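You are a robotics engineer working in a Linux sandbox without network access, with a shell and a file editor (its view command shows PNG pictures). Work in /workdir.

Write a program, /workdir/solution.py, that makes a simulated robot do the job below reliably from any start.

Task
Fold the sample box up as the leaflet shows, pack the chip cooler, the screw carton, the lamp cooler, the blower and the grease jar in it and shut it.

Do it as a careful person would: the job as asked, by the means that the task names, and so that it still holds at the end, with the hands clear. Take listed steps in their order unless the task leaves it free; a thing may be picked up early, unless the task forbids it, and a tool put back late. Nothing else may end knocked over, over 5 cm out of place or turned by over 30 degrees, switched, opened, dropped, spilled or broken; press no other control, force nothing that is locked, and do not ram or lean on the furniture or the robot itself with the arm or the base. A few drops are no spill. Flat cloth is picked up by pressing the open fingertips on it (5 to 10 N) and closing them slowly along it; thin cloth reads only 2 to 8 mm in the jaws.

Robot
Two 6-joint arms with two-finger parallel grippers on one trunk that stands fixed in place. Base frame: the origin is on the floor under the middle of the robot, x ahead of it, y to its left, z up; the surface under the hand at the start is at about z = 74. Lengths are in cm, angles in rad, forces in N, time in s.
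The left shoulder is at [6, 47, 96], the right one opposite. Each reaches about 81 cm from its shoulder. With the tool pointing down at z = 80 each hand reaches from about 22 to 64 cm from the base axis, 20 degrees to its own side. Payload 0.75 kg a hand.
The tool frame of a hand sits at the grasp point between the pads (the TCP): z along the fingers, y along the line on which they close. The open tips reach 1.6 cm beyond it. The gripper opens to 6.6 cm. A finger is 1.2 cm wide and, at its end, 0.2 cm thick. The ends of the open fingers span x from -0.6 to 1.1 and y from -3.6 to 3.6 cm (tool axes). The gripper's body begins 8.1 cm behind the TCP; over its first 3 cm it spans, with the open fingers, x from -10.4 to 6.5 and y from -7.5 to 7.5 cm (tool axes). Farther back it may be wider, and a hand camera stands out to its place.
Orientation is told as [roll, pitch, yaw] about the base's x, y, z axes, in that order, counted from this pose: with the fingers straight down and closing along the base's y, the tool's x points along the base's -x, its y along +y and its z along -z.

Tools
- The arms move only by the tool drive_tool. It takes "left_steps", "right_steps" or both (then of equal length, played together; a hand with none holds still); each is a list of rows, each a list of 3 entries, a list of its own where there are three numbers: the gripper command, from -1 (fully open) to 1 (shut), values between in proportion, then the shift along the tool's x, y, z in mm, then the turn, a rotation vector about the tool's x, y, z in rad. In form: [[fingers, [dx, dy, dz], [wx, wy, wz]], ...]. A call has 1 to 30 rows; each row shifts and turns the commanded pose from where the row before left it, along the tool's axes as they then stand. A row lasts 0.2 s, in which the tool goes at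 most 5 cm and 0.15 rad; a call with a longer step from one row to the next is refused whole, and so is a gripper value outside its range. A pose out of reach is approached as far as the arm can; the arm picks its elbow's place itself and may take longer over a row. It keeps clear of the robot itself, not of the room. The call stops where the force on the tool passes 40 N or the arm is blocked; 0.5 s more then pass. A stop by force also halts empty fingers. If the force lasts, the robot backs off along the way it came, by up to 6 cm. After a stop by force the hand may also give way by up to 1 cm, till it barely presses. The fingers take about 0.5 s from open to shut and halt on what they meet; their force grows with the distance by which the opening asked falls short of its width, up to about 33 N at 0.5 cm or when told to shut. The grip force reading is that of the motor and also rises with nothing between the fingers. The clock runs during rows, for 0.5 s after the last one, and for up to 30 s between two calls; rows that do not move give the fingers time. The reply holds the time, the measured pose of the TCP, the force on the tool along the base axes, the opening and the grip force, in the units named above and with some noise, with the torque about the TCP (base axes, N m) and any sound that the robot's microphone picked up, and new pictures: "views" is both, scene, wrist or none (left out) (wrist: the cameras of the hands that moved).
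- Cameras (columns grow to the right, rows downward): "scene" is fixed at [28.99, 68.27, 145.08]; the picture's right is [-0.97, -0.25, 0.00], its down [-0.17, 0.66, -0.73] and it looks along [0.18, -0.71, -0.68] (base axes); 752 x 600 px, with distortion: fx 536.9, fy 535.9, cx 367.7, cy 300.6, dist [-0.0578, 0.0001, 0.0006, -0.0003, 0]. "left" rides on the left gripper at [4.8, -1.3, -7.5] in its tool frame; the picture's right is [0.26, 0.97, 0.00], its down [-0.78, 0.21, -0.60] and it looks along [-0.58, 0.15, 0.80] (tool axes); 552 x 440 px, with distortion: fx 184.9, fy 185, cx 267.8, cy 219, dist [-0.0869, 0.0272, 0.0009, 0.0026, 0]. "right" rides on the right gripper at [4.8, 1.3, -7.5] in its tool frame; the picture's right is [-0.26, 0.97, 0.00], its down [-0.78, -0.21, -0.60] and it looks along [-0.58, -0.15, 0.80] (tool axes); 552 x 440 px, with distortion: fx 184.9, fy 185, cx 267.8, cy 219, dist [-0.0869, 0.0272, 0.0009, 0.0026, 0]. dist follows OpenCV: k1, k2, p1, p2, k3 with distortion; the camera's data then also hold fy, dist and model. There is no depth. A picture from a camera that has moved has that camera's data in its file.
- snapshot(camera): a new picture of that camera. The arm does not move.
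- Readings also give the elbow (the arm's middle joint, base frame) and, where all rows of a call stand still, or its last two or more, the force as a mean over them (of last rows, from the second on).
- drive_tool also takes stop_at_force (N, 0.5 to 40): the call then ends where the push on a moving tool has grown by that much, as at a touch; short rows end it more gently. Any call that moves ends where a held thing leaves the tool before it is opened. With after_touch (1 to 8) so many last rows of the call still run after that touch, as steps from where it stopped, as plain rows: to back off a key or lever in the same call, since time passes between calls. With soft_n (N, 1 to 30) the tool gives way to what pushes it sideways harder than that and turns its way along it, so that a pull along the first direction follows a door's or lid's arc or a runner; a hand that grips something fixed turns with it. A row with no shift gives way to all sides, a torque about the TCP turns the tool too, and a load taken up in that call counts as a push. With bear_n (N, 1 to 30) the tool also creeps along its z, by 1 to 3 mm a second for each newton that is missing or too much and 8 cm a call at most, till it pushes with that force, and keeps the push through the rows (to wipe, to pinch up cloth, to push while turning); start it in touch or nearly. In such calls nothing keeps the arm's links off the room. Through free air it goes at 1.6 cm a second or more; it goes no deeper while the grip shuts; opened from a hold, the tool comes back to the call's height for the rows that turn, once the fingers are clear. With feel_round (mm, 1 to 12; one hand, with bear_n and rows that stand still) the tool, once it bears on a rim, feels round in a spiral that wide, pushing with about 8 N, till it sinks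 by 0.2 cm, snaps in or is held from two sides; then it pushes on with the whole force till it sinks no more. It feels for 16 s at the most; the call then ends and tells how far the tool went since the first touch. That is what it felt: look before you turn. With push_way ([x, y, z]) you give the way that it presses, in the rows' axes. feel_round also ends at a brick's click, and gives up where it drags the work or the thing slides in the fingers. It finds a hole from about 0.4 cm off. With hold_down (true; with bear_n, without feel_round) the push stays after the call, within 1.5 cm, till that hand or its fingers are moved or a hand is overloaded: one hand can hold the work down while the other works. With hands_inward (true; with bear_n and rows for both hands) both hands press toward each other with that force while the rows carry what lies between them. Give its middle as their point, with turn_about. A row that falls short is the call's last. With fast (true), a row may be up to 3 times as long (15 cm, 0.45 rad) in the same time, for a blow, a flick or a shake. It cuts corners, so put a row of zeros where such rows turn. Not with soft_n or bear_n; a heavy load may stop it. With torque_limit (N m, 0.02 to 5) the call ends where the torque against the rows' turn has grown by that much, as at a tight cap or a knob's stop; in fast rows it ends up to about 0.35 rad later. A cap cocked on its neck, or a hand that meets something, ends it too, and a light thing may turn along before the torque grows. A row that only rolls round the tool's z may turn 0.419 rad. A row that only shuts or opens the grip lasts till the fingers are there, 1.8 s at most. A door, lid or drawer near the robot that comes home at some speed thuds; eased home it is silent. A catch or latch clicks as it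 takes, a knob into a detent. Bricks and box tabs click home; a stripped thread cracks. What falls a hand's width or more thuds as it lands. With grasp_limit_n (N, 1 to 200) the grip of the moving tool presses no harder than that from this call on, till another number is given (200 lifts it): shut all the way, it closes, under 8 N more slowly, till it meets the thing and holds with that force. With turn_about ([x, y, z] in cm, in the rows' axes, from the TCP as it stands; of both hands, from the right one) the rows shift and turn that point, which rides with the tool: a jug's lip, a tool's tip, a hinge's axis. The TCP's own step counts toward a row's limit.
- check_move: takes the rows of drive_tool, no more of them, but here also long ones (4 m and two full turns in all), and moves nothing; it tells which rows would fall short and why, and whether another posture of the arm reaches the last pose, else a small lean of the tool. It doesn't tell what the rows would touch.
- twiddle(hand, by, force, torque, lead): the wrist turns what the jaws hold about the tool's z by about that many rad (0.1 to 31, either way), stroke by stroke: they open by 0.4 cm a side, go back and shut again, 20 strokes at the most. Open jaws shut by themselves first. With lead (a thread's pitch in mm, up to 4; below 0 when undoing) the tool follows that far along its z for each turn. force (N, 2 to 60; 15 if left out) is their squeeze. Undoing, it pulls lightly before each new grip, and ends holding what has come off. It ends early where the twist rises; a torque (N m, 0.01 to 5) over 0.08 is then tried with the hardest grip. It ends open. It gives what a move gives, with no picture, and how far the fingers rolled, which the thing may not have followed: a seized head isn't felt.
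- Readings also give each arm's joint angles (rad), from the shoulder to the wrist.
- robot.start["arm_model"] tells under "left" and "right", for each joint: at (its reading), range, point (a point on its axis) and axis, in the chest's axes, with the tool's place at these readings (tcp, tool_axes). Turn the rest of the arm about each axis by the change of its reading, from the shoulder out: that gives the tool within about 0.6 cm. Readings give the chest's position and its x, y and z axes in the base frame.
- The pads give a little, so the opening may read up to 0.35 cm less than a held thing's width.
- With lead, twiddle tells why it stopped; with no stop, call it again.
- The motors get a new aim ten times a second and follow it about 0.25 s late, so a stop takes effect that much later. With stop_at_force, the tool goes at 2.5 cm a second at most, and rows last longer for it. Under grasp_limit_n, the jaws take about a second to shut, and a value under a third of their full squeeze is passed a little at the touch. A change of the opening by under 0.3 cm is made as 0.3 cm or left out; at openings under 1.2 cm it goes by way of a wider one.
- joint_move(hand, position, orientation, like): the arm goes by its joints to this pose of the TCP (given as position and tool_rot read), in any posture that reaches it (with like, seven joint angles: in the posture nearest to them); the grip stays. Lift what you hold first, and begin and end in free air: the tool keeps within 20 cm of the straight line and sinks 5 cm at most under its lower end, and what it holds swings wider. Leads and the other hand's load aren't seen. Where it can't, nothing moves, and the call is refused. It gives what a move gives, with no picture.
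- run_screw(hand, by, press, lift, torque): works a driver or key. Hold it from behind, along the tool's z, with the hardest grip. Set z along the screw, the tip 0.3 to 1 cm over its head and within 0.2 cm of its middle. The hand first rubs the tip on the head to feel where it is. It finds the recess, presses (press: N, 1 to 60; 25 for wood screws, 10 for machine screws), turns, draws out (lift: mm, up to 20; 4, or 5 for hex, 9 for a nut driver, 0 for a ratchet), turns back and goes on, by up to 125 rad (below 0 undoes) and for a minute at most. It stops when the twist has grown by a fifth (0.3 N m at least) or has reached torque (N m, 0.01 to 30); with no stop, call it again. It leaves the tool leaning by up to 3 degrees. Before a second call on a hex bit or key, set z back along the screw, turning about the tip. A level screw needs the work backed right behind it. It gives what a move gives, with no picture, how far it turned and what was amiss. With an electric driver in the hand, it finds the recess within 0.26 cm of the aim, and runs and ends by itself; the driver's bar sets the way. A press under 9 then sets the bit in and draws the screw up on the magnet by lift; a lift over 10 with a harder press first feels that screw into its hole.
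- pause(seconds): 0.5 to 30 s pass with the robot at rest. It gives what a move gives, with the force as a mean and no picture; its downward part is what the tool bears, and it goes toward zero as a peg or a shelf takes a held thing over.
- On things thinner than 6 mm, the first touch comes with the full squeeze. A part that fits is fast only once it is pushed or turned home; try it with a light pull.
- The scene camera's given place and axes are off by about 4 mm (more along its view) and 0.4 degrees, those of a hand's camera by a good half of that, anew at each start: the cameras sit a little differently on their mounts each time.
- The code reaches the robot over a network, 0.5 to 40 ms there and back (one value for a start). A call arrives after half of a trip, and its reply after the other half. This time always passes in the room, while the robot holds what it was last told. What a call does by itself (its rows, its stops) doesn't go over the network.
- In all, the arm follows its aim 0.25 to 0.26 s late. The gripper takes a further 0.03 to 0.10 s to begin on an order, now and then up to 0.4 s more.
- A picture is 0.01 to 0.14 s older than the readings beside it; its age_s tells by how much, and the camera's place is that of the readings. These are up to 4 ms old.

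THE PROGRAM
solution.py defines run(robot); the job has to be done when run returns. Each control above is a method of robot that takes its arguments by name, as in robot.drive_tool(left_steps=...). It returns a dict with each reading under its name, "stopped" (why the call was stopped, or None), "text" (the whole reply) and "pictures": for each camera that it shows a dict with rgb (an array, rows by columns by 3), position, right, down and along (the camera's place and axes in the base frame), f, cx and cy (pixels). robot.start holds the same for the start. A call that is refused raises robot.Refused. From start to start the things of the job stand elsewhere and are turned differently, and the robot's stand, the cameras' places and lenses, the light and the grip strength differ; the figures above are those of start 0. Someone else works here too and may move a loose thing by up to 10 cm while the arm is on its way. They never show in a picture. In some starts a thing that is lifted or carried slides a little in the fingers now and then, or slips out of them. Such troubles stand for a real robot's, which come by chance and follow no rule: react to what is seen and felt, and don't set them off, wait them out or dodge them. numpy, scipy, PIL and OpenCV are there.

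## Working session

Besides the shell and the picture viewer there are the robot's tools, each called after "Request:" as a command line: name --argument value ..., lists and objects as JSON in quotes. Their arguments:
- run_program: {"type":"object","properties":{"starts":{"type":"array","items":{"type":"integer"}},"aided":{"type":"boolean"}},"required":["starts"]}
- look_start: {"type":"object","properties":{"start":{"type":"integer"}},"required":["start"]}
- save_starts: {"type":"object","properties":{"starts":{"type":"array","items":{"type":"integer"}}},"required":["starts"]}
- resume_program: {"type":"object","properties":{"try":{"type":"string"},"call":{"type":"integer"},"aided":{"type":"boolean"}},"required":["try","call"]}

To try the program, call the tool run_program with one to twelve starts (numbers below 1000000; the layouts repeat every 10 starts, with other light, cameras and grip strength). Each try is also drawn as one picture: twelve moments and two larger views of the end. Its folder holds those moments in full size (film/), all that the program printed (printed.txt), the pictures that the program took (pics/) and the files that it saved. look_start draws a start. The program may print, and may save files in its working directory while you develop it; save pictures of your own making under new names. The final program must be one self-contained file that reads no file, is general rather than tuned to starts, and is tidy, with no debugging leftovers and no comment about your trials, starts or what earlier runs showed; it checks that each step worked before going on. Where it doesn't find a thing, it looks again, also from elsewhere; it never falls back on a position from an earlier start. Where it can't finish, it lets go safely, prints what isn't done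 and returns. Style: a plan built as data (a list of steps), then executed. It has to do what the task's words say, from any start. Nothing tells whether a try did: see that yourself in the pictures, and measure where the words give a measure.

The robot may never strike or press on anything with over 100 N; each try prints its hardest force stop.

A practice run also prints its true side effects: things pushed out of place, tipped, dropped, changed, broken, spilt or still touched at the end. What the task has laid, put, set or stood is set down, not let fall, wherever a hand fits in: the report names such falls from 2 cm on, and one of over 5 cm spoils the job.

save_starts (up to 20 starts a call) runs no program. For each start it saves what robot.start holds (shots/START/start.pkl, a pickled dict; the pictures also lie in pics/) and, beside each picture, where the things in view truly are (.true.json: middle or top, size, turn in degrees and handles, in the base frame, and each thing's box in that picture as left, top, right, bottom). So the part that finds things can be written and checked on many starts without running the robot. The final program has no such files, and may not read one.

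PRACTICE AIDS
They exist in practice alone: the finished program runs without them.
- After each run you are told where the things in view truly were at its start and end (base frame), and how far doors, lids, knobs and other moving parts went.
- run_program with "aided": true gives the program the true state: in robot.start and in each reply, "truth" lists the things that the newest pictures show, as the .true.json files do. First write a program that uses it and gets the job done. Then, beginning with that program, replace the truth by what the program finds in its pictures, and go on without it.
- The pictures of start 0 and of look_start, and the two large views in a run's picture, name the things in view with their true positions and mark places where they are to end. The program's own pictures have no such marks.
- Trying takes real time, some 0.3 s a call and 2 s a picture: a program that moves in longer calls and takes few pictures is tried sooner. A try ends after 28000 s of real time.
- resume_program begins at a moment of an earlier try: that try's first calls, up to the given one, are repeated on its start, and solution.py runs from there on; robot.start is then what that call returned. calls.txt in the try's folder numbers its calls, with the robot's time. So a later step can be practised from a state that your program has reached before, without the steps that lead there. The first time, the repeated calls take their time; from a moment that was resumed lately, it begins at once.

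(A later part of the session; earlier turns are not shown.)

Request:
run_program --starts '[0,2,4,5,7,8]' --aided true

```text
start 0: the program ran to its end; ended at 253 s after 150 calls; force stops 0; side effects: none; picture: runs/088_start0/film.png
truly, at the start (base frame, cm): sample box middle [41.3, 3.5, 74.1], turned 4.0 degrees; chip cooler middle [34.8, -24.4, 75.2], turned -83.0 degrees; sample box inside top [41.3, 3.7, 74.3], turned 4.0 degrees; screw carton middle [39.9, -33.1, 75.1], turned -101.0 degrees; lamp cooler middle [47.6, -24.3, 75.2], turned -84.0 degrees; blower middle [55.8, -20.5, 75.0], turned -103.0 degrees; grease jar middle [53.2, -37.1, 75.4], turned -64.0 degrees; sample box left side middle [28.6, 2.6, 74.1], turned to 0.0 degrees (shut 90.0, open 0.0); sample box front wall middle [42.1, -7.7, 74.1], turned to -0.0 degrees (shut 90.0, open 0.0); sample box left front ear middle [29.4, -8.6, 74.1], turned to -0.0 degrees (shut 90.0, open 0.0); sample box back wall middle [40.6, 14.7, 74.1], turned to -0.0 degrees (shut 90.0, open 0.0); sample box left back ear middle [27.9, 13.8, 74.1], turned to 0.0 degrees (shut 90.0, open 0.0); sample box wall top middle [42.3, -10.6, 74.1], turned to -0.0 degrees (shut 90.0, open 0.0); sample box inner wall middle [42.5, -13.4, 74.1], turned to -0.0 degrees (shut 90.0, open 0.0); sample box right side middle [54.0, 4.4, 74.1], turned to 0.0 degrees (shut 90.0, open 0.0); sample box right front ear middle [54.8, -6.9, 74.1], turned to -0.0 degrees (shut 90.0, open 0.0)
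truly, at the end (base frame, cm): sample box middle [40.3, 9.8, 74.2], turned 1.0 degrees; chip cooler middle [34.8, -24.4, 75.2], turned -83.0 degrees; sample box inside top [40.3, 10.0, 74.3], turned 1.0 degrees; screw carton middle [39.9, -33.1, 75.1], turned -101.0 degrees; lamp cooler middle [47.6, -24.3, 75.2], turned -84.0 degrees; blower middle [55.8, -20.5, 75.0], turned -103.0 degrees; grease jar middle [53.2, -37.1, 75.4], turned -64.0 degrees; sample box left side middle [29.4, 9.7, 76.6], turned to 72.0 degrees (shut 90.0, open 0.0); sample box left back ear middle [29.2, 20.8, 76.6], turned to -1.1 degrees (shut 90.0, open 0.0); sample box left front ear middle [29.5, -1.6, 76.6], turned to -0.9 degrees (shut 90.0, open 0.0); sample box back wall middle [40.2, 21.0, 74.2], turned to 0.0 degrees (shut 90.0, open 0.0); sample box front wall middle [40.5, -1.4, 74.2], turned to 0.2 degrees (shut 90.0, open 0.0); sample box wall top middle [40.5, -4.3, 74.2], turned to 0.0 degrees (shut 90.0, open 0.0); sample box right side middle [51.4, 10.0, 76.6], turned to 70.0 degrees (shut 90.0, open 0.0); sample box inner wall middle [40.6, -7.1, 74.2], turned to -0.0 degrees (shut 90.0, open 0.0); sample box left lid wing middle [28.3, 31.9, 74.2], turned to 0.0 degrees (shut 90.0, open 0.0)
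truly, parts that move: sample box left side turns from 90 (shut) to 0 (open) degrees: 0 at the start, 0 to 138.8 on the way, 72 at the end; sample box front wall turns from 90 (shut) to 0 (open) degrees: -0 at the start, -0 to 3.7 on the way, 0.2 at the end; sample box left front ear turns from 90 (shut) to 0 (open) degrees: -0 at the start, -4.8 to 0.1 on the way, -0.9 at the end; sample box back wall turns from 90 (shut) to 0 (open) degrees: -0 at the start, -1.6 to 9 on the way, 0 at the end; sample box left back ear turns from 90 (shut) to 0 (open) degrees: 0 at the start, -4.4 to 0 on the way, -1.1 at the end; sample box wall top turns from 90 (shut) to 0 (open) degrees: -0 at the start, -0 to -0 on the way, 0 at the end; sample box inner wall turns from 90 (shut) to 0 (open) degrees: -0 at the start, -0 to -0 on the way, -0 at the end; sample box right side turns from 90 (shut) to 0 (open) degrees: 0 at the start, 0 to 136.1 on the way, 70 at the end

start 2: the program ran to its end; ended at 282 s after 179 calls; force stops 0; side effects: none; picture: runs/088_start2/film.png
truly, at the start (base frame, cm): sample box middle [45.5, 3.9, 74.1], turned 0.0 degrees; chip cooler middle [34.9, -27.6, 75.2], turned -71.0 degrees; sample box inside top [45.5, 4.0, 74.3], turned 0.0 degrees; screw carton middle [46.1, -31.2, 75.1], turned -122.0 degrees; lamp cooler middle [48.9, -22.2, 75.2], turned -76.0 degrees; blower middle [59.6, -18.5, 75.0], turned -126.0 degrees; grease jar middle [57.7, -33.8, 75.4], turned -109.0 degrees; sample box left side middle [32.8, 3.9, 74.1], turned to 0.0 degrees (shut 90.0, open 0.0); sample box left back ear middle [32.9, 15.1, 74.1], turned to 0.0 degrees (shut 90.0, open 0.0); sample box left front ear middle [32.8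, -7.4, 74.1], turned to -0.0 degrees (shut 90.0, open 0.0); sample box back wall middle [45.6, 15.1, 74.1], turned to -0.0 degrees (shut 90.0, open 0.0); sample box front wall middle [45.5, -7.4, 74.1], turned to -0.0 degrees (shut 90.0, open 0.0); sample box wall top middle [45.5, -10.3, 74.1], turned to -0.0 degrees (shut 90.0, open 0.0); sample box inner wall middle [45.5, -13.1, 74.1], turned to -0.0 degrees (shut 90.0, open 0.0); sample box left lid wing middle [33.9, 26.1, 74.1], turned to 0.0 degrees (shut 90.0, open 0.0); sample box right side middle [58.2, 3.8, 74.1], turned to 0.0 degrees (shut 90.0, open 0.0)
truly, at the end (base frame, cm): sample box middle [39.8, 9.6, 74.2], turned 1.0 degrees; chip cooler middle [34.9, -27.6, 75.2], turned -71.0 degrees; sample box inside top [39.8, 9.8, 74.3], turned 1.0 degrees; screw carton middle [46.1, -31.2, 75.1], turned -122.0 degrees; lamp cooler middle [48.9, -22.2, 75.2], turned -76.0 degrees; blower middle [59.6, -18.5, 75.0], turned -126.0 degrees; grease jar middle [57.7, -33.8, 75.4], turned -109.0 degrees; sample box left side middle [28.9, 9.4, 76.6], turned to 72.0 degrees (shut 90.0, open 0.0); sample box left back ear middle [28.7, 20.6, 76.6], turned to -0.9 degrees (shut 90.0, open 0.0); sample box left front ear middle [29.1, -1.9, 76.6], turned to -0.9 degrees (shut 90.0, open 0.0); sample box back wall middle [39.6, 20.8, 74.2], turned to -0.0 degrees (shut 90.0, open 0.0); sample box front wall middle [40.0, -1.6, 74.2], turned to 0.3 degrees (shut 90.0, open 0.0); sample box wall top middle [40.1, -4.5, 74.2], turned to 0.0 degrees (shut 90.0, open 0.0); sample box right side middle [50.8, 9.8, 76.6], turned to 71.9 degrees (shut 90.0, open 0.0); sample box inner wall middle [40.1, -7.4, 74.2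], turned to -0.0 degrees (shut 90.0, open 0.0); sample box left lid wing middle [27.8, 31.6, 74.1], turned to -0.0 degrees (shut 90.0, open 0.0)
truly, parts that move: sample box left side turns from 90 (shut) to 0 (open) degrees: 0 at the start, 0 to 138.7 on the way, 72 at the end; sample box left back ear turns from 90 (shut) to 0 (open) degrees: 0 at the start, -4.2 to 0.2 on the way, -0.9 at the end; sample box left front ear turns from 90 (shut) to 0 (open) degrees: -0 at the start, -4.8 to 0.4 on the way, -0.9 at the end; sample box back wall turns from 90 (shut) to 0 (open) degrees: -0 at the start, -1.7 to 8.8 on the way, -0 at the end; sample box front wall turns from 90 (shut) to 0 (open) degrees: -0 at the start, -0 to 3.7 on the way, 0.3 at the end; sample box wall top turns from 90 (shut) to 0 (open) degrees: -0 at the start, -0 to 0.1 on the way, 0 at the end; sample box inner wall turns from 90 (shut) to 0 (open) degrees: -0 at the start, -0 to -0 on the way, -0 at the end; sample box left lid wing turns from 90 (shut) to 0 (open) degrees: 0 at the start, 0 to 0 on the way, -0 at the end

start 4: the program ran to its end; ended at 268 s after 166 calls; force stops 0; side effects: none; picture: runs/088_start4/film.png
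truly, at the start (base frame, cm): sample box middle [41.3, 7.0, 74.1], turned -9.0 degrees; chip cooler middle [37.5, -23.6, 75.2], turned -95.0 degrees; sample box inside top [41.3, 7.2, 74.3], turned -9.0 degrees; screw carton middle [36.5, -35.3, 75.1], turned -85.0 degrees; lamp cooler middle [48.1, -20.3, 75.2], turned -67.0 degrees; blower middle [55.9, -26.2, 75.0], turned -68.0 degrees; grease jar middle [48.8, -33.4, 75.4], turned -93.0 degrees; sample box left side middle [28.7, 8.9, 74.1], turned to 0.0 degrees (shut 90.0, open 0.0); sample box front wall middle [39.6, -4.1, 74.1], turned to -0.0 degrees (shut 90.0, open 0.0); sample box left front ear middle [27.0, -2.2, 74.1], turned to -0.0 degrees (shut 90.0, open 0.0); sample box wall top middle [39.1, -7.0, 74.1], turned to -0.0 degrees (shut 90.0, open 0.0); sample box inner wall middle [38.7, -9.8, 74.1], turned to -0.0 degrees (shut 90.0, open 0.0); sample box back wall middle [43.0, 18.1, 74.1], turned to -0.0 degrees (shut 90.0, open 0.0); sample box left back ear middle [30.5, 20.0, 74.1], turned to 0.0 degrees (shut 90.0, open 0.0); sample box right side middle [53.9, 5.0, 74.1], turned to 0.0 degrees (shut 90.0, open 0.0); sample box right front ear middle [52.1, -6.1, 74.1], turned to -0.0 degrees (shut 90.0, open 0.0)
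truly, at the end (base frame, cm): sample box middle [39.7, 10.2, 74.2], turned 0.0 degrees; chip cooler middle [37.5, -23.6, 75.2], turned -95.0 degrees; sample box inside top [39.7, 10.4, 74.3], turned 0.0 degrees; screw carton middle [36.5, -35.3, 75.1], turned -85.0 degrees; lamp cooler middle [48.1, -20.3, 75.2], turned -67.0 degrees; blower middle [55.9, -26.2, 75.0], turned -68.0 degrees; grease jar middle [48.8, -33.4, 75.4], turned -93.0 degrees; sample box left side middle [28.8, 10.2, 76.6], turned to 71.9 degrees (shut 90.0, open 0.0); sample box left back ear middle [28.6, 21.3, 76.6], turned to -1.0 degrees (shut 90.0, open 0.0); sample box left front ear middle [28.8, -1.1, 76.6], turned to -1.0 degrees (shut 90.0, open 0.0); sample box back wall middle [39.6, 21.5, 74.2], turned to -0.0 degrees (shut 90.0, open 0.0); sample box front wall middle [39.8, -1.0, 74.2], turned to 0.3 degrees (shut 90.0, open 0.0); sample box wall top middle [39.8, -3.9, 74.2], turned to 0.1 degrees (shut 90.0, open 0.0); sample box inner wall middle [39.8, -6.7, 74.2], turned to -0.0 degrees (shut 90.0, open 0.0); sample box right side middle [50.7, 10.3, 76.6], turned to 71.9 degrees (shut 90.0, open 0.0); sample box left lid wing middle [27.9, 32.4, 74.1], turned to -0.0 degrees (shut 90.0, open 0.0)
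truly, parts that move: sample box left side turns from 90 (shut) to 0 (open) degrees: 0 at the start, 0 to 138.5 on the way, 71.9 at the end; sample box front wall turns from 90 (shut) to 0 (open) degrees: -0 at the start, -0 to 3.9 on the way, 0.3 at the end; sample box left front ear turns from 90 (shut) to 0 (open) degrees: -0 at the start, -4.6 to 0.1 on the way, -1 at the end; sample box wall top turns from 90 (shut) to 0 (open) degrees: -0 at the start, -0 to 0.1 on the way, 0.1 at the end; sample box inner wall turns from 90 (shut) to 0 (open) degrees: -0 at the start, -0 to -0 on the way, -0 at the end; sample box back wall turns from 90 (shut) to 0 (open) degrees: -0 at the start, -1.6 to 8.6 on the way, -0 at the end; sample box left back ear turns from 90 (shut) to 0 (open) degrees: 0 at the start, -4.1 to 0 on the way, -1 at the end; sample box right side turns from 90 (shut) to 0 (open) degrees: 0 at the start, 0 to 138.9 on the way, 71.9 at the end

start 5: the program ran to its end; ended at 380 s after 263 calls; force stops 0; side effects: none; picture: runs/088_start5/film.png
truly, at the start (base frame, cm): sample box middle [44.3, 5.5, 74.1], turned -1.0 degrees; chip cooler middle [40.8, -25.3, 75.2], turned -91.0 degrees; sample box inside top [44.3, 5.7, 74.3], turned -1.0 degrees; screw carton middle [49.3, -33.8, 75.1], turned -88.0 degrees; lamp cooler middle [49.5, -19.9, 75.2], turned -71.0 degrees; blower middle [60.0, -19.5, 75.0], turned -92.0 degrees; grease jar middle [48.3, -26.9, 75.4], turned -87.0 degrees; sample box left side middle [31.6, 5.6, 74.1], turned to 0.0 degrees (shut 90.0, open 0.0); sample box left front ear middle [31.5, -5.6, 74.1], turned to -0.0 degrees (shut 90.0, open 0.0); sample box left back ear middle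 [31.8, 16.8, 74.1], turned to 0.0 degrees (shut 90.0, open 0.0); sample box inner wall middle [44.1, -11.5, 74.1], turned to -0.0 degrees (shut 90.0, open 0.0); sample box front wall middle [44.2, -5.7, 74.1], turned to -0.0 degrees (shut 90.0, open 0.0); sample box back wall middle [44.5, 16.7, 74.1], turned to -0.0 degrees (shut 90.0, open 0.0); sample box wall top middle [44.2, -8.6, 74.1], turned to -0.0 degrees (shut 90.0, open 0.0); sample box right side middle [57.0, 5.3, 74.1], turned to 0.0 degrees (shut 90.0, open 0.0); sample box left lid wing middle [32.9, 27.9, 74.1], turned to 0.0 degrees (shut 90.0, open 0.0)
truly, at the end (base frame, cm): sample box middle [39.9, 10.1, 74.2], turned -1.0 degrees; chip cooler middle [40.8, -25.3, 75.2], turned -91.0 degrees; sample box inside top [39.9, 10.3, 74.3], turned -1.0 degrees; screw carton middle [49.3, -33.8, 75.1], turned -88.0 degrees; lamp cooler middle [49.5, -19.9, 75.2], turned -71.0 degrees; blower middle [60.0, -19.5, 75.0], turned -92.0 degrees; grease jar middle [48.3, -26.9, 75.4], turned -87.0 degrees; sample box right side middle [50.8, 9.9, 76.6], turned to 72.0 degrees (shut 90.0, open 0.0); sample box right back ear middle [51.1, 21.1, 76.6], turned to -1.1 degrees (shut 90.0, open 0.0); sample box back wall middle [40.1, 21.4, 74.2], turned to -0.1 degrees (shut 90.0, open 0.0); sample box right front ear middle [50.7, -1.3, 76.6], turned to -1.0 degrees (shut 90.0, open 0.0); sample box front wall middle [39.7, -1.1, 74.2], turned to 0.4 degrees (shut 90.0, open 0.0); sample box right lid wing middle [52.0, 32.2, 74.2], turned to 1.3 degrees (shut 90.0, open 0.0); sample box left side middle [28.9, 10.3, 76.6], turned to 70.3 degrees (shut 90.0, open 0.0); sample box wall top middle [39.6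, -4.0, 74.2], turned to 0.1 degrees (shut 90.0, open 0.0); sample box lid middle [40.3, 32.1, 74.2], turned to 0.1 degrees (shut 90.0, open 0.0)
truly, parts that move: sample box left side turns from 90 (shut) to 0 (open) degrees: 0 at the start, 0 to 137.9 on the way, 70.3 at the end; sample box left front ear turns from 90 (shut) to 0 (open) degrees: -0 at the start, -4.1 to 0.2 on the way, -1 at the end; sample box left back ear turns from 90 (shut) to 0 (open) degrees: 0 at the start, -3.5 to 0 on the way, -1 at the end; sample box inner wall turns from 90 (shut) to 0 (open) degrees: -0 at the start, -0.1 to -0 on the way, -0 at the end; sample box front wall turns from 90 (shut) to 0 (open) degrees: -0 at the start, -0 to 3.4 on the way, 0.4 at the end; sample box back wall turns from 90 (shut) to 0 (open) degrees: -0 at the start, -1.7 to 8.1 on the way, -0.1 at the end; sample box wall top turns from 90 (shut) to 0 (open) degrees: -0 at the start, -0.1 to 0.2 on the way, 0.1 at the end; sample box right side turns from 90 (shut) to 0 (open) degrees: 0 at the start, 0 to 138.2 on the way, 72 at the end

start 7: the program ran to its end; ended at 392 s after 260 calls; force stops 0; side effects: none; picture: runs/088_start7/film.png
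truly, at the start (base frame, cm): sample box middle [47.7, 5.3, 74.1], turned -3.0 degrees; chip cooler middle [38.0, -20.7, 75.2], turned -107.0 degrees; sample box inside top [47.7, 5.5, 74.3], turned -3.0 degrees; screw carton middle [40.5, -32.7, 75.1], turned -101.0 degrees; lamp cooler middle [49.4, -21.7, 75.2], turned -74.0 degrees; blower middle [57.9, -20.9, 75.0], turned -125.0 degrees; grease jar middle [64.0, -30.4, 75.4], turned -112.0 degrees; sample box left side middle [35.0, 6.0, 74.1], turned to 0.0 degrees (shut 90.0, open 0.0); sample box left back ear middle [35.6, 17.2, 74.1], turned to 0.0 degrees (shut 90.0, open 0.0); sample box left front ear middle [34.4, -5.2, 74.1], turned to -0.0 degrees (shut 90.0, open 0.0); sample box back wall middle [48.3, 16.5, 74.1], turned to -0.0 degrees (shut 90.0, open 0.0); sample box front wall middle [47.1, -5.9, 74.1], turned to -0.0 degrees (shut 90.0, open 0.0); sample box left lid wing middle [37.3, 28.2, 74.1], turned to 0.0 degrees (shut 90.0, open 0.0); sample box wall top middle [46.9, -8.8, 74.1], turned to -0.0 degrees (shut 90.0, open 0.0); sample box inner wall middle [46.8, -11.6, 74.1], turned to -0.0 degrees (shut 90.0, open 0.0); sample box lid middle [48.9, 27.2, 74.1], turned to 0.0 degrees (shut 90.0, open 0.0)
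truly, at the end (base frame, cm): sample box middle [39.6, 10.0, 74.2], turned 1.0 degrees; chip cooler middle [38.0, -20.7, 75.2], turned -107.0 degrees; sample box inside top [39.6, 10.2, 74.3], turned 1.0 degrees; screw carton middle [40.5, -32.7, 75.1], turned -101.0 degrees; lamp cooler middle [49.4, -21.7, 75.2], turned -74.0 degrees; blower middle [57.9, -20.9, 75.0], turned -125.0 degrees; grease jar middle [64.0, -30.4, 75.4], turned -112.0 degrees; sample box left side middle [28.6, 9.9, 76.6], turned to 71.9 degrees (shut 90.0, open 0.0); sample box left back ear middle [28.5, 21.1, 76.6], turned to -0.9 degrees (shut 90.0, open 0.0); sample box left front ear middle [28.7, -1.3, 76.6], turned to -0.9 degrees (shut 90.0, open 0.0); sample box back wall middle [39.5, 21.3, 74.2], turned to -0.0 degrees (shut 90.0, open 0.0); sample box front wall middle [39.7, -1.2, 74.2], turned to 0.3 degrees (shut 90.0, open 0.0); sample box wall top middle [39.7, -4.1, 74.2], turned to 0.1 degrees (shut 90.0, open 0.0); sample box right side middle [50.6, 10.2, 76.6], turned to 70.4 degrees (shut 90.0, open 0.0); sample box inner wall middle [39.8, -6.9, 74.2], turned to -0.0 degrees (shut 90.0, open 0.0); sample box left lid wing middle [27.7, 32.2, 74.1], turned to -0.0 degrees (shut 90.0, open 0.0)
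truly, parts that move: sample box left side turns from 90 (shut) to 0 (open) degrees: 0 at the start, -0.1 to 138.4 on the way, 71.9 at the end; sample box left back ear turns from 90 (shut) to 0 (open) degrees: 0 at the start, -4.1 to 0.1 on the way, -0.9 at the end; sample box left front ear turns from 90 (shut) to 0 (open) degrees: -0 at the start, -4.6 to 0.2 on the way, -0.9 at the end; sample box back wall turns from 90 (shut) to 0 (open) degrees: -0 at the start, -1.7 to 8.4 on the way, -0 at the end; sample box front wall turns from 90 (shut) to 0 (open) degrees: -0 at the start, -0 to 3.6 on the way, 0.3 at the end; sample box left lid wing turns from 90 (shut) to 0 (open) degrees: 0 at the start, -0.1 to 0 on the way, -0 at the end; sample box wall top turns from 90 (shut) to 0 (open) degrees: -0 at the start, -0.1 to 0.1 on the way, 0.1 at the end; sample box inner wall turns from 90 (shut) to 0 (open) degrees: -0 at the start, -0.1 to -0 on the way, -0 at the end

start 8: the program ran to its end; ended at 349 s after 220 calls; force stops 0; side effects: none; picture: runs/088_start8/film.png
truly, at the start (base frame, cm): sample box middle [43.1, 4.1, 74.1], turned -23.0 degrees; chip cooler middle [35.2, -19.4, 75.2], turned -79.0 degrees; sample box inside top [43.1, 4.2, 74.3], turned -23.0 degrees; screw carton middle [37.5, -32.5, 75.1], turned -84.0 degrees; lamp cooler middle [45.8, -23.9, 75.2], turned -129.0 degrees; blower middle [62.5, -19.5, 75.0], turned -63.0 degrees; grease jar middle [51.0, -33.5, 75.4], turned -76.0 degrees; sample box front wall middle [38.7, -6.3, 74.1], turned to -0.0 degrees (shut 90.0, open 0.0); sample box left side middle [31.4, 9.0, 74.1], turned to 0.0 degrees (shut 90.0, open 0.0); sample box left front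 ear middle [27.0, -1.3, 74.1], turned to -0.0 degrees (shut 90.0, open 0.0); sample box wall top middle [37.6, -8.9, 74.1], turned to -0.0 degrees (shut 90.0, open 0.0); sample box inner wall middle [36.5, -11.5, 74.1], turned to -0.0 degrees (shut 90.0, open 0.0); sample box back wall middle [47.5, 14.4, 74.1], turned to -0.0 degrees (shut 90.0, open 0.0); sample box left back ear middle [35.7, 19.3, 74.1], turned to 0.0 degrees (shut 90.0, open 0.0); sample box right side middle [54.8, -0.9, 74.1], turned to 0.0 degrees (shut 90.0, open 0.0); sample box right front ear middle [50.4, -11.2, 74.1], turned to -0.0 degrees (shut 90.0, open 0.0)
truly, at the end (base frame, cm): sample box middle [40.4, 9.5, 74.2], turned 1.0 degrees; chip cooler middle [35.2, -19.4, 75.2], turned -79.0 degrees; sample box inside top [40.4, 9.7, 74.3], turned 1.0 degrees; screw carton middle [37.5, -32.5, 75.1], turned -84.0 degrees; lamp cooler middle [45.8, -23.9, 75.2], turned -129.0 degrees; blower middle [62.5, -19.5, 75.0], turned -63.0 degrees; grease jar middle [51.0, -33.5, 75.4], turned -76.0 degrees; sample box left side middle [29.4, 9.3, 76.6], turned to 71.9 degrees (shut 90.0, open 0.0); sample box left back ear middle [29.2, 20.5, 76.6], turned to -0.9 degrees (shut 90.0, open 0.0); sample box left front ear middle [29.6, -1.9, 76.6], turned to -0.9 degrees (shut 90.0, open 0.0); sample box back wall middle [40.2, 20.7, 74.2], turned to 0.0 degrees (shut 90.0, open 0.0); sample box front wall middle [40.6, -1.7, 74.2], turned to 0.2 degrees (shut 90.0, open 0.0); sample box wall top middle [40.6, -4.6, 74.2], turned to 0.0 degrees (shut 90.0, open 0.0); sample box right side middle [51.2, 9.7, 76.6], turned to 73.6 degrees (shut 90.0, open 0.0); sample box inner wall middle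 [40.7, -7.4, 74.2], turned to 0.0 degrees (shut 90.0, open 0.0); sample box left lid wing middle [28.3, 31.6, 74.1], turned to -0.0 degrees (shut 90.0, open 0.0)
truly, parts that move: sample box front wall turns from 90 (shut) to 0 (open) degrees: -0 at the start, -0 to 3.5 on the way, 0.2 at the end; sample box left side turns from 90 (shut) to 0 (open) degrees: 0 at the start, 0 to 138.5 on the way, 71.9 at the end; sample box left front ear turns from 90 (shut) to 0 (open) degrees: -0 at the start, -4.5 to 0.2 on the way, -0.9 at the end; sample box wall top turns from 90 (shut) to 0 (open) degrees: -0 at the start, -0.1 to -0 on the way, 0 at the end; sample box inner wall turns from 90 (shut) to 0 (open) degrees: -0 at the start, -0 to -0 on the way, 0 at the end; sample box back wall turns from 90 (shut) to 0 (open) degrees: -0 at the start, -1.4 to 9.1 on the way, 0 at the end; sample box left back ear turns from 90 (shut) to 0 (open) degrees: 0 at the start, -4.2 to 0 on the way, -0.9 at the end; sample box right side turns from 90 (shut) to 0 (open) degrees: 0 at the start, 0 to 139.6 on the way, 73.6 at the end
```

```bash
cd /workdir/dev; ./sm 088; for s in 5 7 8; do W=150 ./n 088_start$s | grep -v '^[0-9]* look' | sed -n '5,60p'; done
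```

```text
088_start0 2:28 3:26 4:13 5:31 6:29 7:19 
088_start2 2:45 3:25 4:13 5:47 6:25 7:18 
088_start4 2:44 3:24 4:13 5:32 6:40 7:18 
088_start5 2:133 3:24 4:13 5:71 6:16 7:18 
088_start7 2:131 3:25 4:14 5:46 6:40 7:20 
088_start8 2:111 3:26 4:14 5:16 6:59 7:18 
105 == 2 take_blank ((41, 9, -22), (44, 21, 4))
105 stance (3, -1) 2.0
109 press right 4.3 tilt 37 gap 1.5
118 held r tip[11.6 -7. 0.3] err[0. -0. -0.1] gap0.0 g19.2 F[12. 10. 16.] [44.3 5.5 -1.] 
125 lifted l tip[-10.8 3.2 6.1] err[0.8 0.2 0.3] gap6.59 g0.0 F[6. -11. -6.] o17/75.52 [44.4 5.6 -1.] 
127 scooped l tip[-9. 3. 10.2] err[0.1 0. 0.] gap6.59 g0.0 F[1. -0. -8.] o18/75.53 [44.4 5.6 -1.] 
130 pinch l tip[-10.3 3.2 10.3] err[-0.1 0.2 -0.1] gap0.0 g19.5 F[5. -8. -7.] o17/75.53 [44.4 5.6 -1.] 
133 stance (1.5, -1) 2.1
141 lifted l tip[-11.9 1.8 5.6] err[-0.2 0.3 -0.3] gap6.59 g0.5 F[-3. -10. -6.] o16/75.53 n4 f9 F2 K3 [44.6 5.5 -1.] 
143 scooped l tip[-9. 1.6 10.3] err[0.1 0.1 0.1] gap6.59 g0.1 F[1. -2. -7.] o18/75.52 [44.5 5.4 -1.] 
145 pinch l tip[-10.2 1.7 10.4] err[-0. 0.2 -0.] gap0.0 g19.5 F[6. -12. -6.] o18/75.52 [44.5 5.4 -1.] 
148 stance (3, -1) 2.0
157 lifted l tip[-10.6 3.2 6.2] err[1.1 0.2 0.3] gap6.59 g0.1 F[8. -11. -8.] o19/75.52 [44.8 5.7 -3.] 
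159 scooped l tip[-8.9 3.1 10.4] err[0.2 0.1 0.2] gap6.59 g0.1 F[1. -2. -8.] o18/75.53 [44.8 5.7 -3.] 
162 pinch l tip[-10.2 3.1 10.4] err[0. 0.1 0.] gap0.0 g18.9 F[5. -11. -7.] o18/75.53 [44.8 5.7 -3.] 
165 stance (1.5, -1) 2.1
174 lifted l tip[-11.9 1.8 5.4] err[-0.3 0.3 -0.5] gap6.59 g0.7 F[-3. -9. -8.] o17/75.53 n4 f9 F1 K2 [44.9 5.7 -3.] 
175 scooped l tip[-9.1 1.4 10.3] err[0. -0.1 0.1] gap6.59 g0.1 F[-0. 0. -8.] o19/75.53 [44.8 5.7 -3.] 
178 pinch l tip[-10.2 1.5 10.4] err[-0. 0. -0.] gap0.0 g20.2 F[6. -12. -6.] o19/75.53 [44.8 5.7 -3.] 
182 stance (3, -1) 2.0
190 lifted l tip[-11.9 3.3 5.4] err[-0.2 0.3 -0.5] gap6.59 g0.3 F[-4. -8. -6.] o17/75.53 n4 f8 F1 K2 [45. 5.8 -4.] 
192 scooped l tip[-9. 3. 10.3] err[0.1 0. 0.1] gap6.59 g0.0 F[0. -0. -9.] o18/75.53 [44.9 5.8 -4.] 
194 pinch l tip[-10.3 3. 10.3] err[-0.1 0. -0.1] gap0.0 g19.5 F[5. -11. -7.] o17/75.54 [44.9 5.8 -4.] 
197 stance (1.5, -1) 2.1
201 press right 4.1 tilt 37 gap 1.5
207 held r tip[11.8 -7.2 0.4] err[0.3 -0.2 -0.1] gap0.0 g18.4 F[15. 12. 16.] [44.9 5.8 -4.] 
214 lifted l tip[-11.9 1.7 5.3] err[-0.2 0.2 -0.6] gap6.59 g0.4 F[-5. -8. -6.] o15/75.53 n4 f8 F1 K2 [45.1 5.8 -4.] 
216 scooped l tip[-9.1 1.4 10.1] err[0. -0.1 -0.1] gap6.59 g0.2 F[0. -0. -8.] o16/75.53 n1 [45.2 5.6 -4.] 
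218 pinch l tip[-10.2 1.5 10.3] err[-0. -0. -0.1] gap0.0 g19.7 F[6. -12. -7.] o16/75.54 n1 [45.2 5.6 -4.] 
221 stance (3, -1) 2.0
229 lifted l tip[-11.7 3. 5.6] err[-0. -0. -0.3] gap6.59 g0.5 F[1. -11. -8.] o16/75.53 n3 f10 F2 K3 [45.4 5.6 -4.] 
231 scooped l tip[-9.4 2.8 10.] err[-0.3 -0.2 -0.2] gap6.59 g0.9 F[-2. -1. -9.] o17/75.55 n4 f21 F3 K4 [45.9 5.5 -4.] 
233 pinch l tip[-9.8 3. 10.2] err[0.4 -0. -0.2] gap0.3 g24.6 F[15. -17. -6.] o18/75.57 n16 f26 fF1 F3 K6 [46.2 5.5 -4.] 
238 == 3 crease_far (41, 9, -22)
240 press right 2.1 tilt 37 gap 1.9
247 held r tip[11.5 -6.9 0.4] err[-0. 0.1 -0.] gap0.0 g19.0 F[-9. -4. 18.] n72 fF1 [40.7 9.4 -22.] 
252 tipped l tip[-1.7 2. 19.6] err[-0.7 -0.9 -0.4] gap0.18 g25.0 F[-15. 8. -4.] o21/75.89 n30 f52 fF4 F3 K8 [44.7 7.4 -18.] 
262 == 4 turn_side near (44, 21, 4) (39, 21, 2)
268 over l tip[-8.1 3.4 1.8] err[-0.1 0. -0.] gap0.26 g25.0 F[-16. 6. 6.] n138 f24 nF-4 fF1 nB-4 [44. 20.5 1.] 
275 == 5 lift_far 36 (39, 21, 2)
283 pinned [-0.7 0.1] [4.6 -0.2] gap5.37 g0.1 F[17. -6. 11.] n72 f24 fF1 fW1 [38.7 21.2 3.] 
285 leant [-0.7 0.2] [4.3 1.6] gap5.22 g4.7 F[17. -7. 9.] n72 f39 fF1 fW1 [38.6 21.2 3.] 
288 shut [0.5 1.6] [2.9 2.3] gap2.52 g24.6 F[23. -4. 20.] n71 f48 fF1 fW1 [37.8 21.3 2.] 
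289 over [0.1 1.8] [2.3 3.1] gap2.52 g25.1 F[7. 2. 18.] n71 f62 fF1 fW1 [37.8 21.3 2.] 
298 pinned [-0.8 0.1] [4.3 -0.2] gap5.14 g0.0 F[15. -8. 11.] n71 f28 fF1 fW1 [36.6 21.2 2.] 
299 leant [-0.8 0.1] [3.9 1.5] gap4.96 g3.6 F[14. -9. 8.] n71 f46 fF1 fW1 [36.6 21.2 2.] 
302 shut [0.1 1.4] [2.4 2.1] gap2.44 g23.1 F[19. -6. 19.] n71 f57 fW1 [35.9 21.3 2.] 
303 over [-0.3 1.6] [1.8 2.8] gap2.44 g21.7 F[2. 2. 18.] n71 f71 fW1 [35.9 21.3 2.] 
306 take ('far', 2, -1, -24) 1.2
319 took l tip[10.8 2. 1.7] err[-0.2 -0. -0.3] gap0.96 g22.4 F[-2. 3. 9.] n71 f42 fW1 [32.9 21.5 0.] 
337 pinned [-0.7 0.1] [4.4 -0.1] gap5.03 g0.0 F[16. -7. 12.] n71 f33 fW1 [38. 21.3 -1.] 
339 leant [-0.8 0.1] [3.8 1.5] gap4.77 g3.0 F[17. -9. 8.] n71 f48 fW1 [37.8 21.4 -1.] 
342 shut [-0.8 0.1] [-0.6 0.2] gap0.22 g25.1 F[1. -1. 17.] n71 f101 fW1 [37.3 21.5 -1.] 
343 over [-0.5 0.2] [-0.2 0.3] gap0.26 g24.5 F[7. -8. -2.] n71 f111 fW1 [37.6 21.4 -1.] 
346 == 6 turn_side far (39, 21, 2)
346 take ('far', -2, 1, 0) 3.5
116 == 2 take_blank ((41, 9, -22), (44, 21, 4))
116 stance (3, -1) 2.0
120 press right 6.6 tilt 37 gap 1.5
129 held r tip[11.6 -6.9 0.4] err[0. 0.1 -0.] gap0.0 g24.5 F[-7. -5. 19.] [47.7 5.3 -3.] 
136 lifted l tip[-11.8 3.3 5.4] err[-0.2 0.3 -0.4] gap6.6 g0.1 F[-0. -10. -6.] o18/75.60 n3 f8 F1 K2 [47.9 5.4 -4.] 
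138 scooped l tip[-9.1 2.9 10.3] err[0. -0.1 0.] gap6.6 g0.0 F[-0. 0. -7.] o20/75.60 [47.8 5.4 -4.] 
140 pinch l tip[-10.3 3.1 10.4] err[-0.1 0.1 -0.] gap0.0 g25.2 F[7. -13. -6.] o19/75.60 [47.8 5.4 -4.] 
143 stance (1.5, -1) 2.1
152 lifted l tip[-11.8 1.9 5.3] err[-0.1 0.4 -0.5] gap6.6 g0.7 F[-3. -11. -5.] o18/75.58 n3 f8 F1 K2 [48.1 5.5 -5.] 
154 scooped l tip[-9. 1.5 10.3] err[0.1 -0. 0.1] gap6.58 g0.1 F[0. -0. -7.] o20/75.60 [48.1 5.3 -4.] 
157 pinch l tip[-10.1 1.5 10.4] err[0.1 -0. 0.] gap0.0 g25.0 F[6. -12. -6.] o19/75.60 [48.1 5.3 -4.] 
160 stance (3, -1) 2.0
168 lifted l tip[-11.8 3.5 5.2] err[-0.1 0.5 -0.7] gap6.6 g0.2 F[-2. -9. -6.] o17/75.60 n3 f8 F1 K2 [48.3 5.5 -5.] 
170 scooped l tip[-9. 3. 10.3] err[0.1 0. 0.1] gap6.6 g0.2 F[-1. 0. -8.] o18/75.60 [48.3 5.5 -5.] 
172 pinch l tip[-10.1 3.2 10.4] err[0.1 0.2 0.] gap0.0 g24.6 F[6. -11. -8.] o18/75.60 [48.3 5.5 -5.] 
176 stance (1.5, -1) 2.1
184 lifted l tip[-11.9 1.9 5.3] err[-0.3 0.4 -0.5] gap6.6 g1.3 F[-3. -11. -5.] o19/75.61 n3 f8 F1 K2 [48.5 5.5 -6.] 
186 scooped l tip[-9. 1.6 10.2] err[0.1 0.1 -0.] gap6.58 g0.1 F[-0. 1. -7.] o19/75.61 [48.4 5.4 -6.] 
188 pinch l tip[-10. 1.5 10.4] err[0.2 0. -0.] gap0.0 g24.4 F[7. -12. -7.] o18/75.60 [48.4 5.4 -6.] 
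191 stance (3, -1) 2.0
195 press right 6.5 tilt 37 gap 1.5
201 held r tip[11.9 -7.1 0.4] err[0.3 -0.1 -0.] gap0.0 g25.7 F[19. 13. 16.] [48.4 5.4 -6.] 
208 lifted l tip[-11.9 3.4 5.5] err[-0.2 0.4 -0.3] gap6.6 g0.2 F[-1. -10. -6.] o15/75.60 n3 f9 F2 K2 [48.6 5.5 -6.] 
210 scooped l tip[-9.2 2.9 10.2] err[-0.1 -0.1 0.] gap6.58 g0.1 F[-1. 1. -8.] o17/75.60 [48.6 5.5 -7.] 
212 pinch l tip[-10.1 3.1 10.4] err[0.1 0.1 -0.] gap0.0 g25.0 F[6. -12. -6.] o17/75.60 [48.6 5.5 -7.] 
215 stance (1.5, -1) 2.1
223 lifted l tip[-11.9 1.9 5.2] err[-0.3 0.4 -0.7] gap6.6 g1.0 F[-2. -10. -6.] o17/75.59 n3 f8 F1 K2 [48.8 5.5 -7.] 
225 scooped l tip[-9. 1.6 10.1] err[0.1 0.1 -0.1] gap6.58 g0.1 F[-0. 1. -7.] o17/75.62 n1 [48.7 5.3 -7.] 
228 pinch l tip[-10. 1.6 10.3] err[0.2 0.1 -0.1] gap0.0 g24.9 F[7. -12. -6.] o17/75.62 n1 [48.7 5.3 -7.] 
231 stance (3, -1) 2.0
239 lifted l tip[-11.5 3.2 5.6] err[0.1 0.2 -0.2] gap6.6 g0.7 F[2. -12. -6.] o17/75.62 n3 f10 F2 K3 [49. 5.4 -7.] 
241 scooped l tip[-9.3 3.1 10.] err[-0.2 0.1 -0.2] gap6.6 g0.8 F[-2. 0. -8.] o19/75.63 n4 f21 F3 K5 [49.5 5.3 -7.] 
243 pinch l tip[-9.6 3.2 10.3] err[0.6 0.2 -0.1] gap0.23 g31.7 F[17. -18. -8.] o20/75.62 n18 f26 F4 K7 [49.7 5.4 -7.] 
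247 == 3 crease_far (41, 9, -22)
250 press right 2.1 tilt 37 gap 2.0
257 held r tip[11.6 -6.9 0.4] err[0.1 0.1 -0.] gap0.0 g24.7 F[10. 9. 18.] n72 f1 [40.6 9.4 -21.] 
262 tipped l tip[-1.3 1.9 19.8] err[-0.5 -0.8 -0.1] gap0.2 g32.2 F[-17. 11. -3.] o20/75.66 n28 f54 fF4 F3 K8 [44.7 7.3 -16.] 
272 == 4 turn_side near (44, 21, 4) (39, 21, 2)
278 over l tip[-8. 3.5 1.7] err[-0.1 0.1 0.1] gap0.25 g31.2 F[-16. 8. 7.] n138 f24 nF-5 fF1 nB-4 [44.1 20.6 1.] 
286 == 5 lift_far 36 (39, 21, 2)
294 pinned [-0.8 0.2] [4.8 -0.1] gap5.65 g3.5 F[16. -7. 12.] n72 f24 fF1 fW1 [38.9 21.8 3.] 
296 leant [-0.9 0.2] [4.2 1.7] gap5.3 g0.1 F[15. -8. 10.] n72 f40 fF1 fW1 [38.9 21.8 3.] 
298 shut [0.5 1.8] [2.8 2.5] gap2.35 g32.2 F[22. -4. 22.] n72 f52 fF1 fW1 [38.2 21.9 3.] 
300 over [0.1 2.] [2.1 3.2] gap2.35 g31.9 F[3. 2. 19.] n72 f66 fF1 fW1 [38.2 21.9 3.] 
309 pinned [-0.8 0.2] [4.4 -0.1] gap5.2 g0.1 F[14. -8. 12.] n71 f30 fF1 fW1 [37. 21.7 3.] 
311 leant [-0.8 0.2] [4. 1.6] gap5.03 g3.6 F[13. -9. 11.] n71 f44 fF1 fW1 [37. 21.7 3.] 
313 shut [0.4 1.7] [2.6 2.4] gap2.3 g31.0 F[17. -4. 24.] n71 f56 fF1 fW1 [36.4 21.8 2.] 
314 over [-0.1 2.] [1.9 3.1] gap2.23 g29.0 F[2. 4. 20.] n71 f71 fF1 fW1 [36.4 21.8 2.] 
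323 pinned [-0.7 0.2] [4.4 -0.1] gap5.08 g0.7 F[12. -6. 16.] n71 f33 fF1 fW1 [35.1 21.9 1.] 
325 leant [-0.7 0.2] [3.8 1.5] gap4.7 g0.0 F[12. -8. 10.] n71 f50 fF1 fW1 [35.1 21.9 1.] 
328 shut [-0.4 0.2] [-0.1 0.3] gap0.3 g13.4 F[6. -4. 14.] n71 f97 fW1 [34.9 21.9 1.] 
329 over [-0.4 0.3] [-0.1 0.4] gap0.3 g14.7 F[6. -7. 0.] n71 f110 fW1 [34.9 21.9 1.] 
332 == 6 turn_side far (39, 21, 2)
332 take ('far', 0, -1, 0) 0.0
345 took l tip[9.9 0. 1.8] err[-0.3 0. -0.1] gap0.3 g31.9 F[0. -1. 15.] n71 f79 fW1 [33.6 22. 0.] 
349 take ('far', 0, 1, 0) 3.6
105 == 2 take_blank ((41, 9, -22), (44, 21, 4))
105 stance (3, -1) 2.1
110 press right 0.3 tilt 20 gap 2.5
120 held r tip[11.6 -6.7 0.3] err[0. 0.3 -0.] gap0.0 g22.2 F[11. 11. 18.] [43.1 4.1 -23.] 
127 lifted l tip[-11.1 2.8 6.3] err[0.6 -0.2 0.5] gap6.61 g0.1 F[7. -10. -6.] o19/76.06 n1 [43.1 4.1 -23.] 
128 scooped l tip[-9.1 3. 10.4] err[0. 0. 0.2] gap6.61 g0.1 F[-1. -0. -6.] o17/76.06 n1 [43.1 4.1 -23.] 
131 pinch l tip[-10.2 3. 10.6] err[-0. -0. 0.2] gap0.0 g22.5 F[6. -8. -5.] o18/76.07 n1 [43.1 4.1 -23.] 
134 stance (1.5, -1) 2.1
138 press right 0.3 tilt 20 gap 2.5
143 held r tip[11.7 -7. 0.3] err[0.1 0. -0.] gap0.0 g22.1 F[6. 7. 18.] n1 [43.1 4.1 -23.] 
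150 lifted l tip[-11.7 1.7 5.6] err[-0. 0.2 -0.2] gap6.61 g0.1 F[-1. -6. -4.] o20/76.04 n4 f9 F2 K3 [43.2 4. -23.] 
152 scooped l tip[-9. 1.5 10.3] err[0.1 0. 0.1] gap6.61 g0.0 F[-0. -0. -6.] o21/76.03 n1 [43.3 4. -24.] 
154 pinch l tip[-10.2 1.5 10.5] err[0. 0. 0.1] gap0.0 g22.6 F[6. -10. -5.] o20/76.03 n1 [43.3 4. -24.] 
157 stance (3, -1) 2.1
166 lifted l tip[-11.6 3.3 5.7] err[0.1 0.3 -0.1] gap6.61 g1.1 F[-1. -4. -5.] o19/76.03 n4 f9 F2 K2 [43.5 4. -24.] 
168 scooped l tip[-9. 2.9 10.2] err[0.1 -0.1 0.] gap6.59 g0.1 F[0. 0. -7.] o20/76.04 [43.7 4. -25.] 
170 pinch l tip[-10.1 3. 10.5] err[0.1 -0. 0.1] gap0.0 g22.5 F[6. -9. -6.] o20/76.04 [43.7 4. -25.] 
174 stance (1.5, -1) 2.1
182 lifted l tip[-11.7 1.6 5.6] err[-0. 0.1 -0.3] gap6.61 g0.8 F[0. -6. -6.] o19/76.04 n3 f9 F2 K2 [43.8 4. -25.] 
184 scooped l tip[-9. 1.5 10.3] err[0.1 0. 0.] gap6.59 g0.0 F[1. 1. -6.] o21/76.04 n13 [43.9 4. -25.] 
186 pinch l tip[-10.1 1.7 10.5] err[0.1 0.2 0.1] gap0.0 g22.8 F[6. -9. -5.] o21/76.04 n13 [43.9 4. -25.] 
190 stance (3, -1) 2.1
194 press right 0.3 tilt 20 gap 2.6
199 held r tip[11.6 -6.9 0.3] err[0. 0.1 -0.] gap0.0 g22.4 F[5. 4. 18.] n13 [43.9 4. -25.] 
207 lifted l tip[-11.1 3. 6.3] err[0.1 -0. -0.1] gap6.59 g0.9 F[7. -10. -6.] o20/76.04 n18 f9 F2 K3 [44. 3.9 -25.] 
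209 scooped l tip[-8.9 2.8 10.8] err[-0.2 -0.2 -0.3] gap6.61 g0.5 F[-2. 2. -6.] o20/76.05 n26 f18 F3 K5 [44.4 3.7 -25.] 
212 pinch l tip[-9.9 3.1 10.4] err[0.3 0.1 -0.] gap0.2 g29.0 F[14. -18. -6.] o21/76.06 n21 f25 F4 K7 [44.8 3.6 -25.] 
216 == 3 crease_far (41, 9, -22)
218 press right 1.7 tilt 37 gap 1.9
226 held r tip[11.6 -6.8 0.4] err[0. 0.2 -0.] gap0.0 g22.6 F[12. 9. 15.] n73 [41. 8.9 -23.] 
231 tipped l tip[-1.5 2.1 19.9] err[-0.6 -1. -0.] gap0.2 g29.3 F[-16. 7. 1.] o19/75.73 n31 f52 fF3 F3 K9 [44.9 6.8 -19.] 
242 == 4 turn_side near (44, 21, 4) (39, 21, 2)
249 over l tip[-8. 3.1 1.8] err[-0. -0. 0.1] gap0.25 g28.7 F[-12. 4. 5.] n138 f24 nF-4 fF1 nB-4 [44.5 20.5 2.] 
256 == 5 lift_far 36 (39, 21, 2)
264 pinned [-0.8 0.2] [4.6 -0.1] gap5.44 g1.9 F[16. -6. 13.] n72 f24 fF1 fW1 [39.5 21.1 3.] 
266 leant [-0.8 0.2] [4.1 1.7] gap5.13 g0.6 F[14. -8. 11.] n72 f47 fF1 fW1 [39.5 21.1 3.] 
268 shut [0.3 1.7] [2.5 2.3] gap2.3 g28.0 F[18. -4. 22.] n72 f58 fF1 fW1 [38.7 21.2 3.] 
270 over [-0.1 1.8] [1.9 3.] gap2.29 g26.7 F[-2. 3. 21.] n72 f73 fF1 fW1 [38.7 21.2 3.] 
272 == 6 turn_side far (39, 21, 2)
272 take ('far', 4.5, 1, 0) 6.7
279 took l tip[11.2 4.3 2.2] err[-0.1 -0.2 -0.3] gap0.74 g29.3 F[2. 1. 6.] n71 f38 fW1 [35.3 21.1 2.] 
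284 over l tip[8.7 3.9 3.7] err[0.7 -0.6 2.1] gap1.35 g28.7 F[-12. 6. 32.] n71 f102 fW1 [36.3 20.8 2.] 
290 take ('far', 0, -1, 0) 0.0
303 took l tip[10. -0.2 1.9] err[-0.4 -0.2 0.] gap0.49 g13.5 F[0. -1. 11.] n71 f73 fW1 [35.6 21.2 -1.] 
307 take ('far', 2, 1, 0) 3.9
321 took l tip[10.6 2. 2.7] err[0.1 0. -0.] gap0.88 g28.8 F[4. -1. 10.] n71 f54 fW1 [37.1 20.5 0.] 
325 over l tip[8.2 1.6 2.2] err[0.3 -0.4 0.7] gap0.29 g28.3 F[-1. -1. 10.] n71 f140 fF-6 fB-6 fW1 [39.5 20.1 1.] 
331 == 7 move_box (40, 10, 0)
331 take ('near', 0, 1, 0) 0.0
344 took l tip[-10.1 0. 1.8] err[0. 0. -0.1] gap0.2 g29.0 F[1. 1. 5.] n89 f74 fB-1 fW1 [39.5 20.3 0.] 
```

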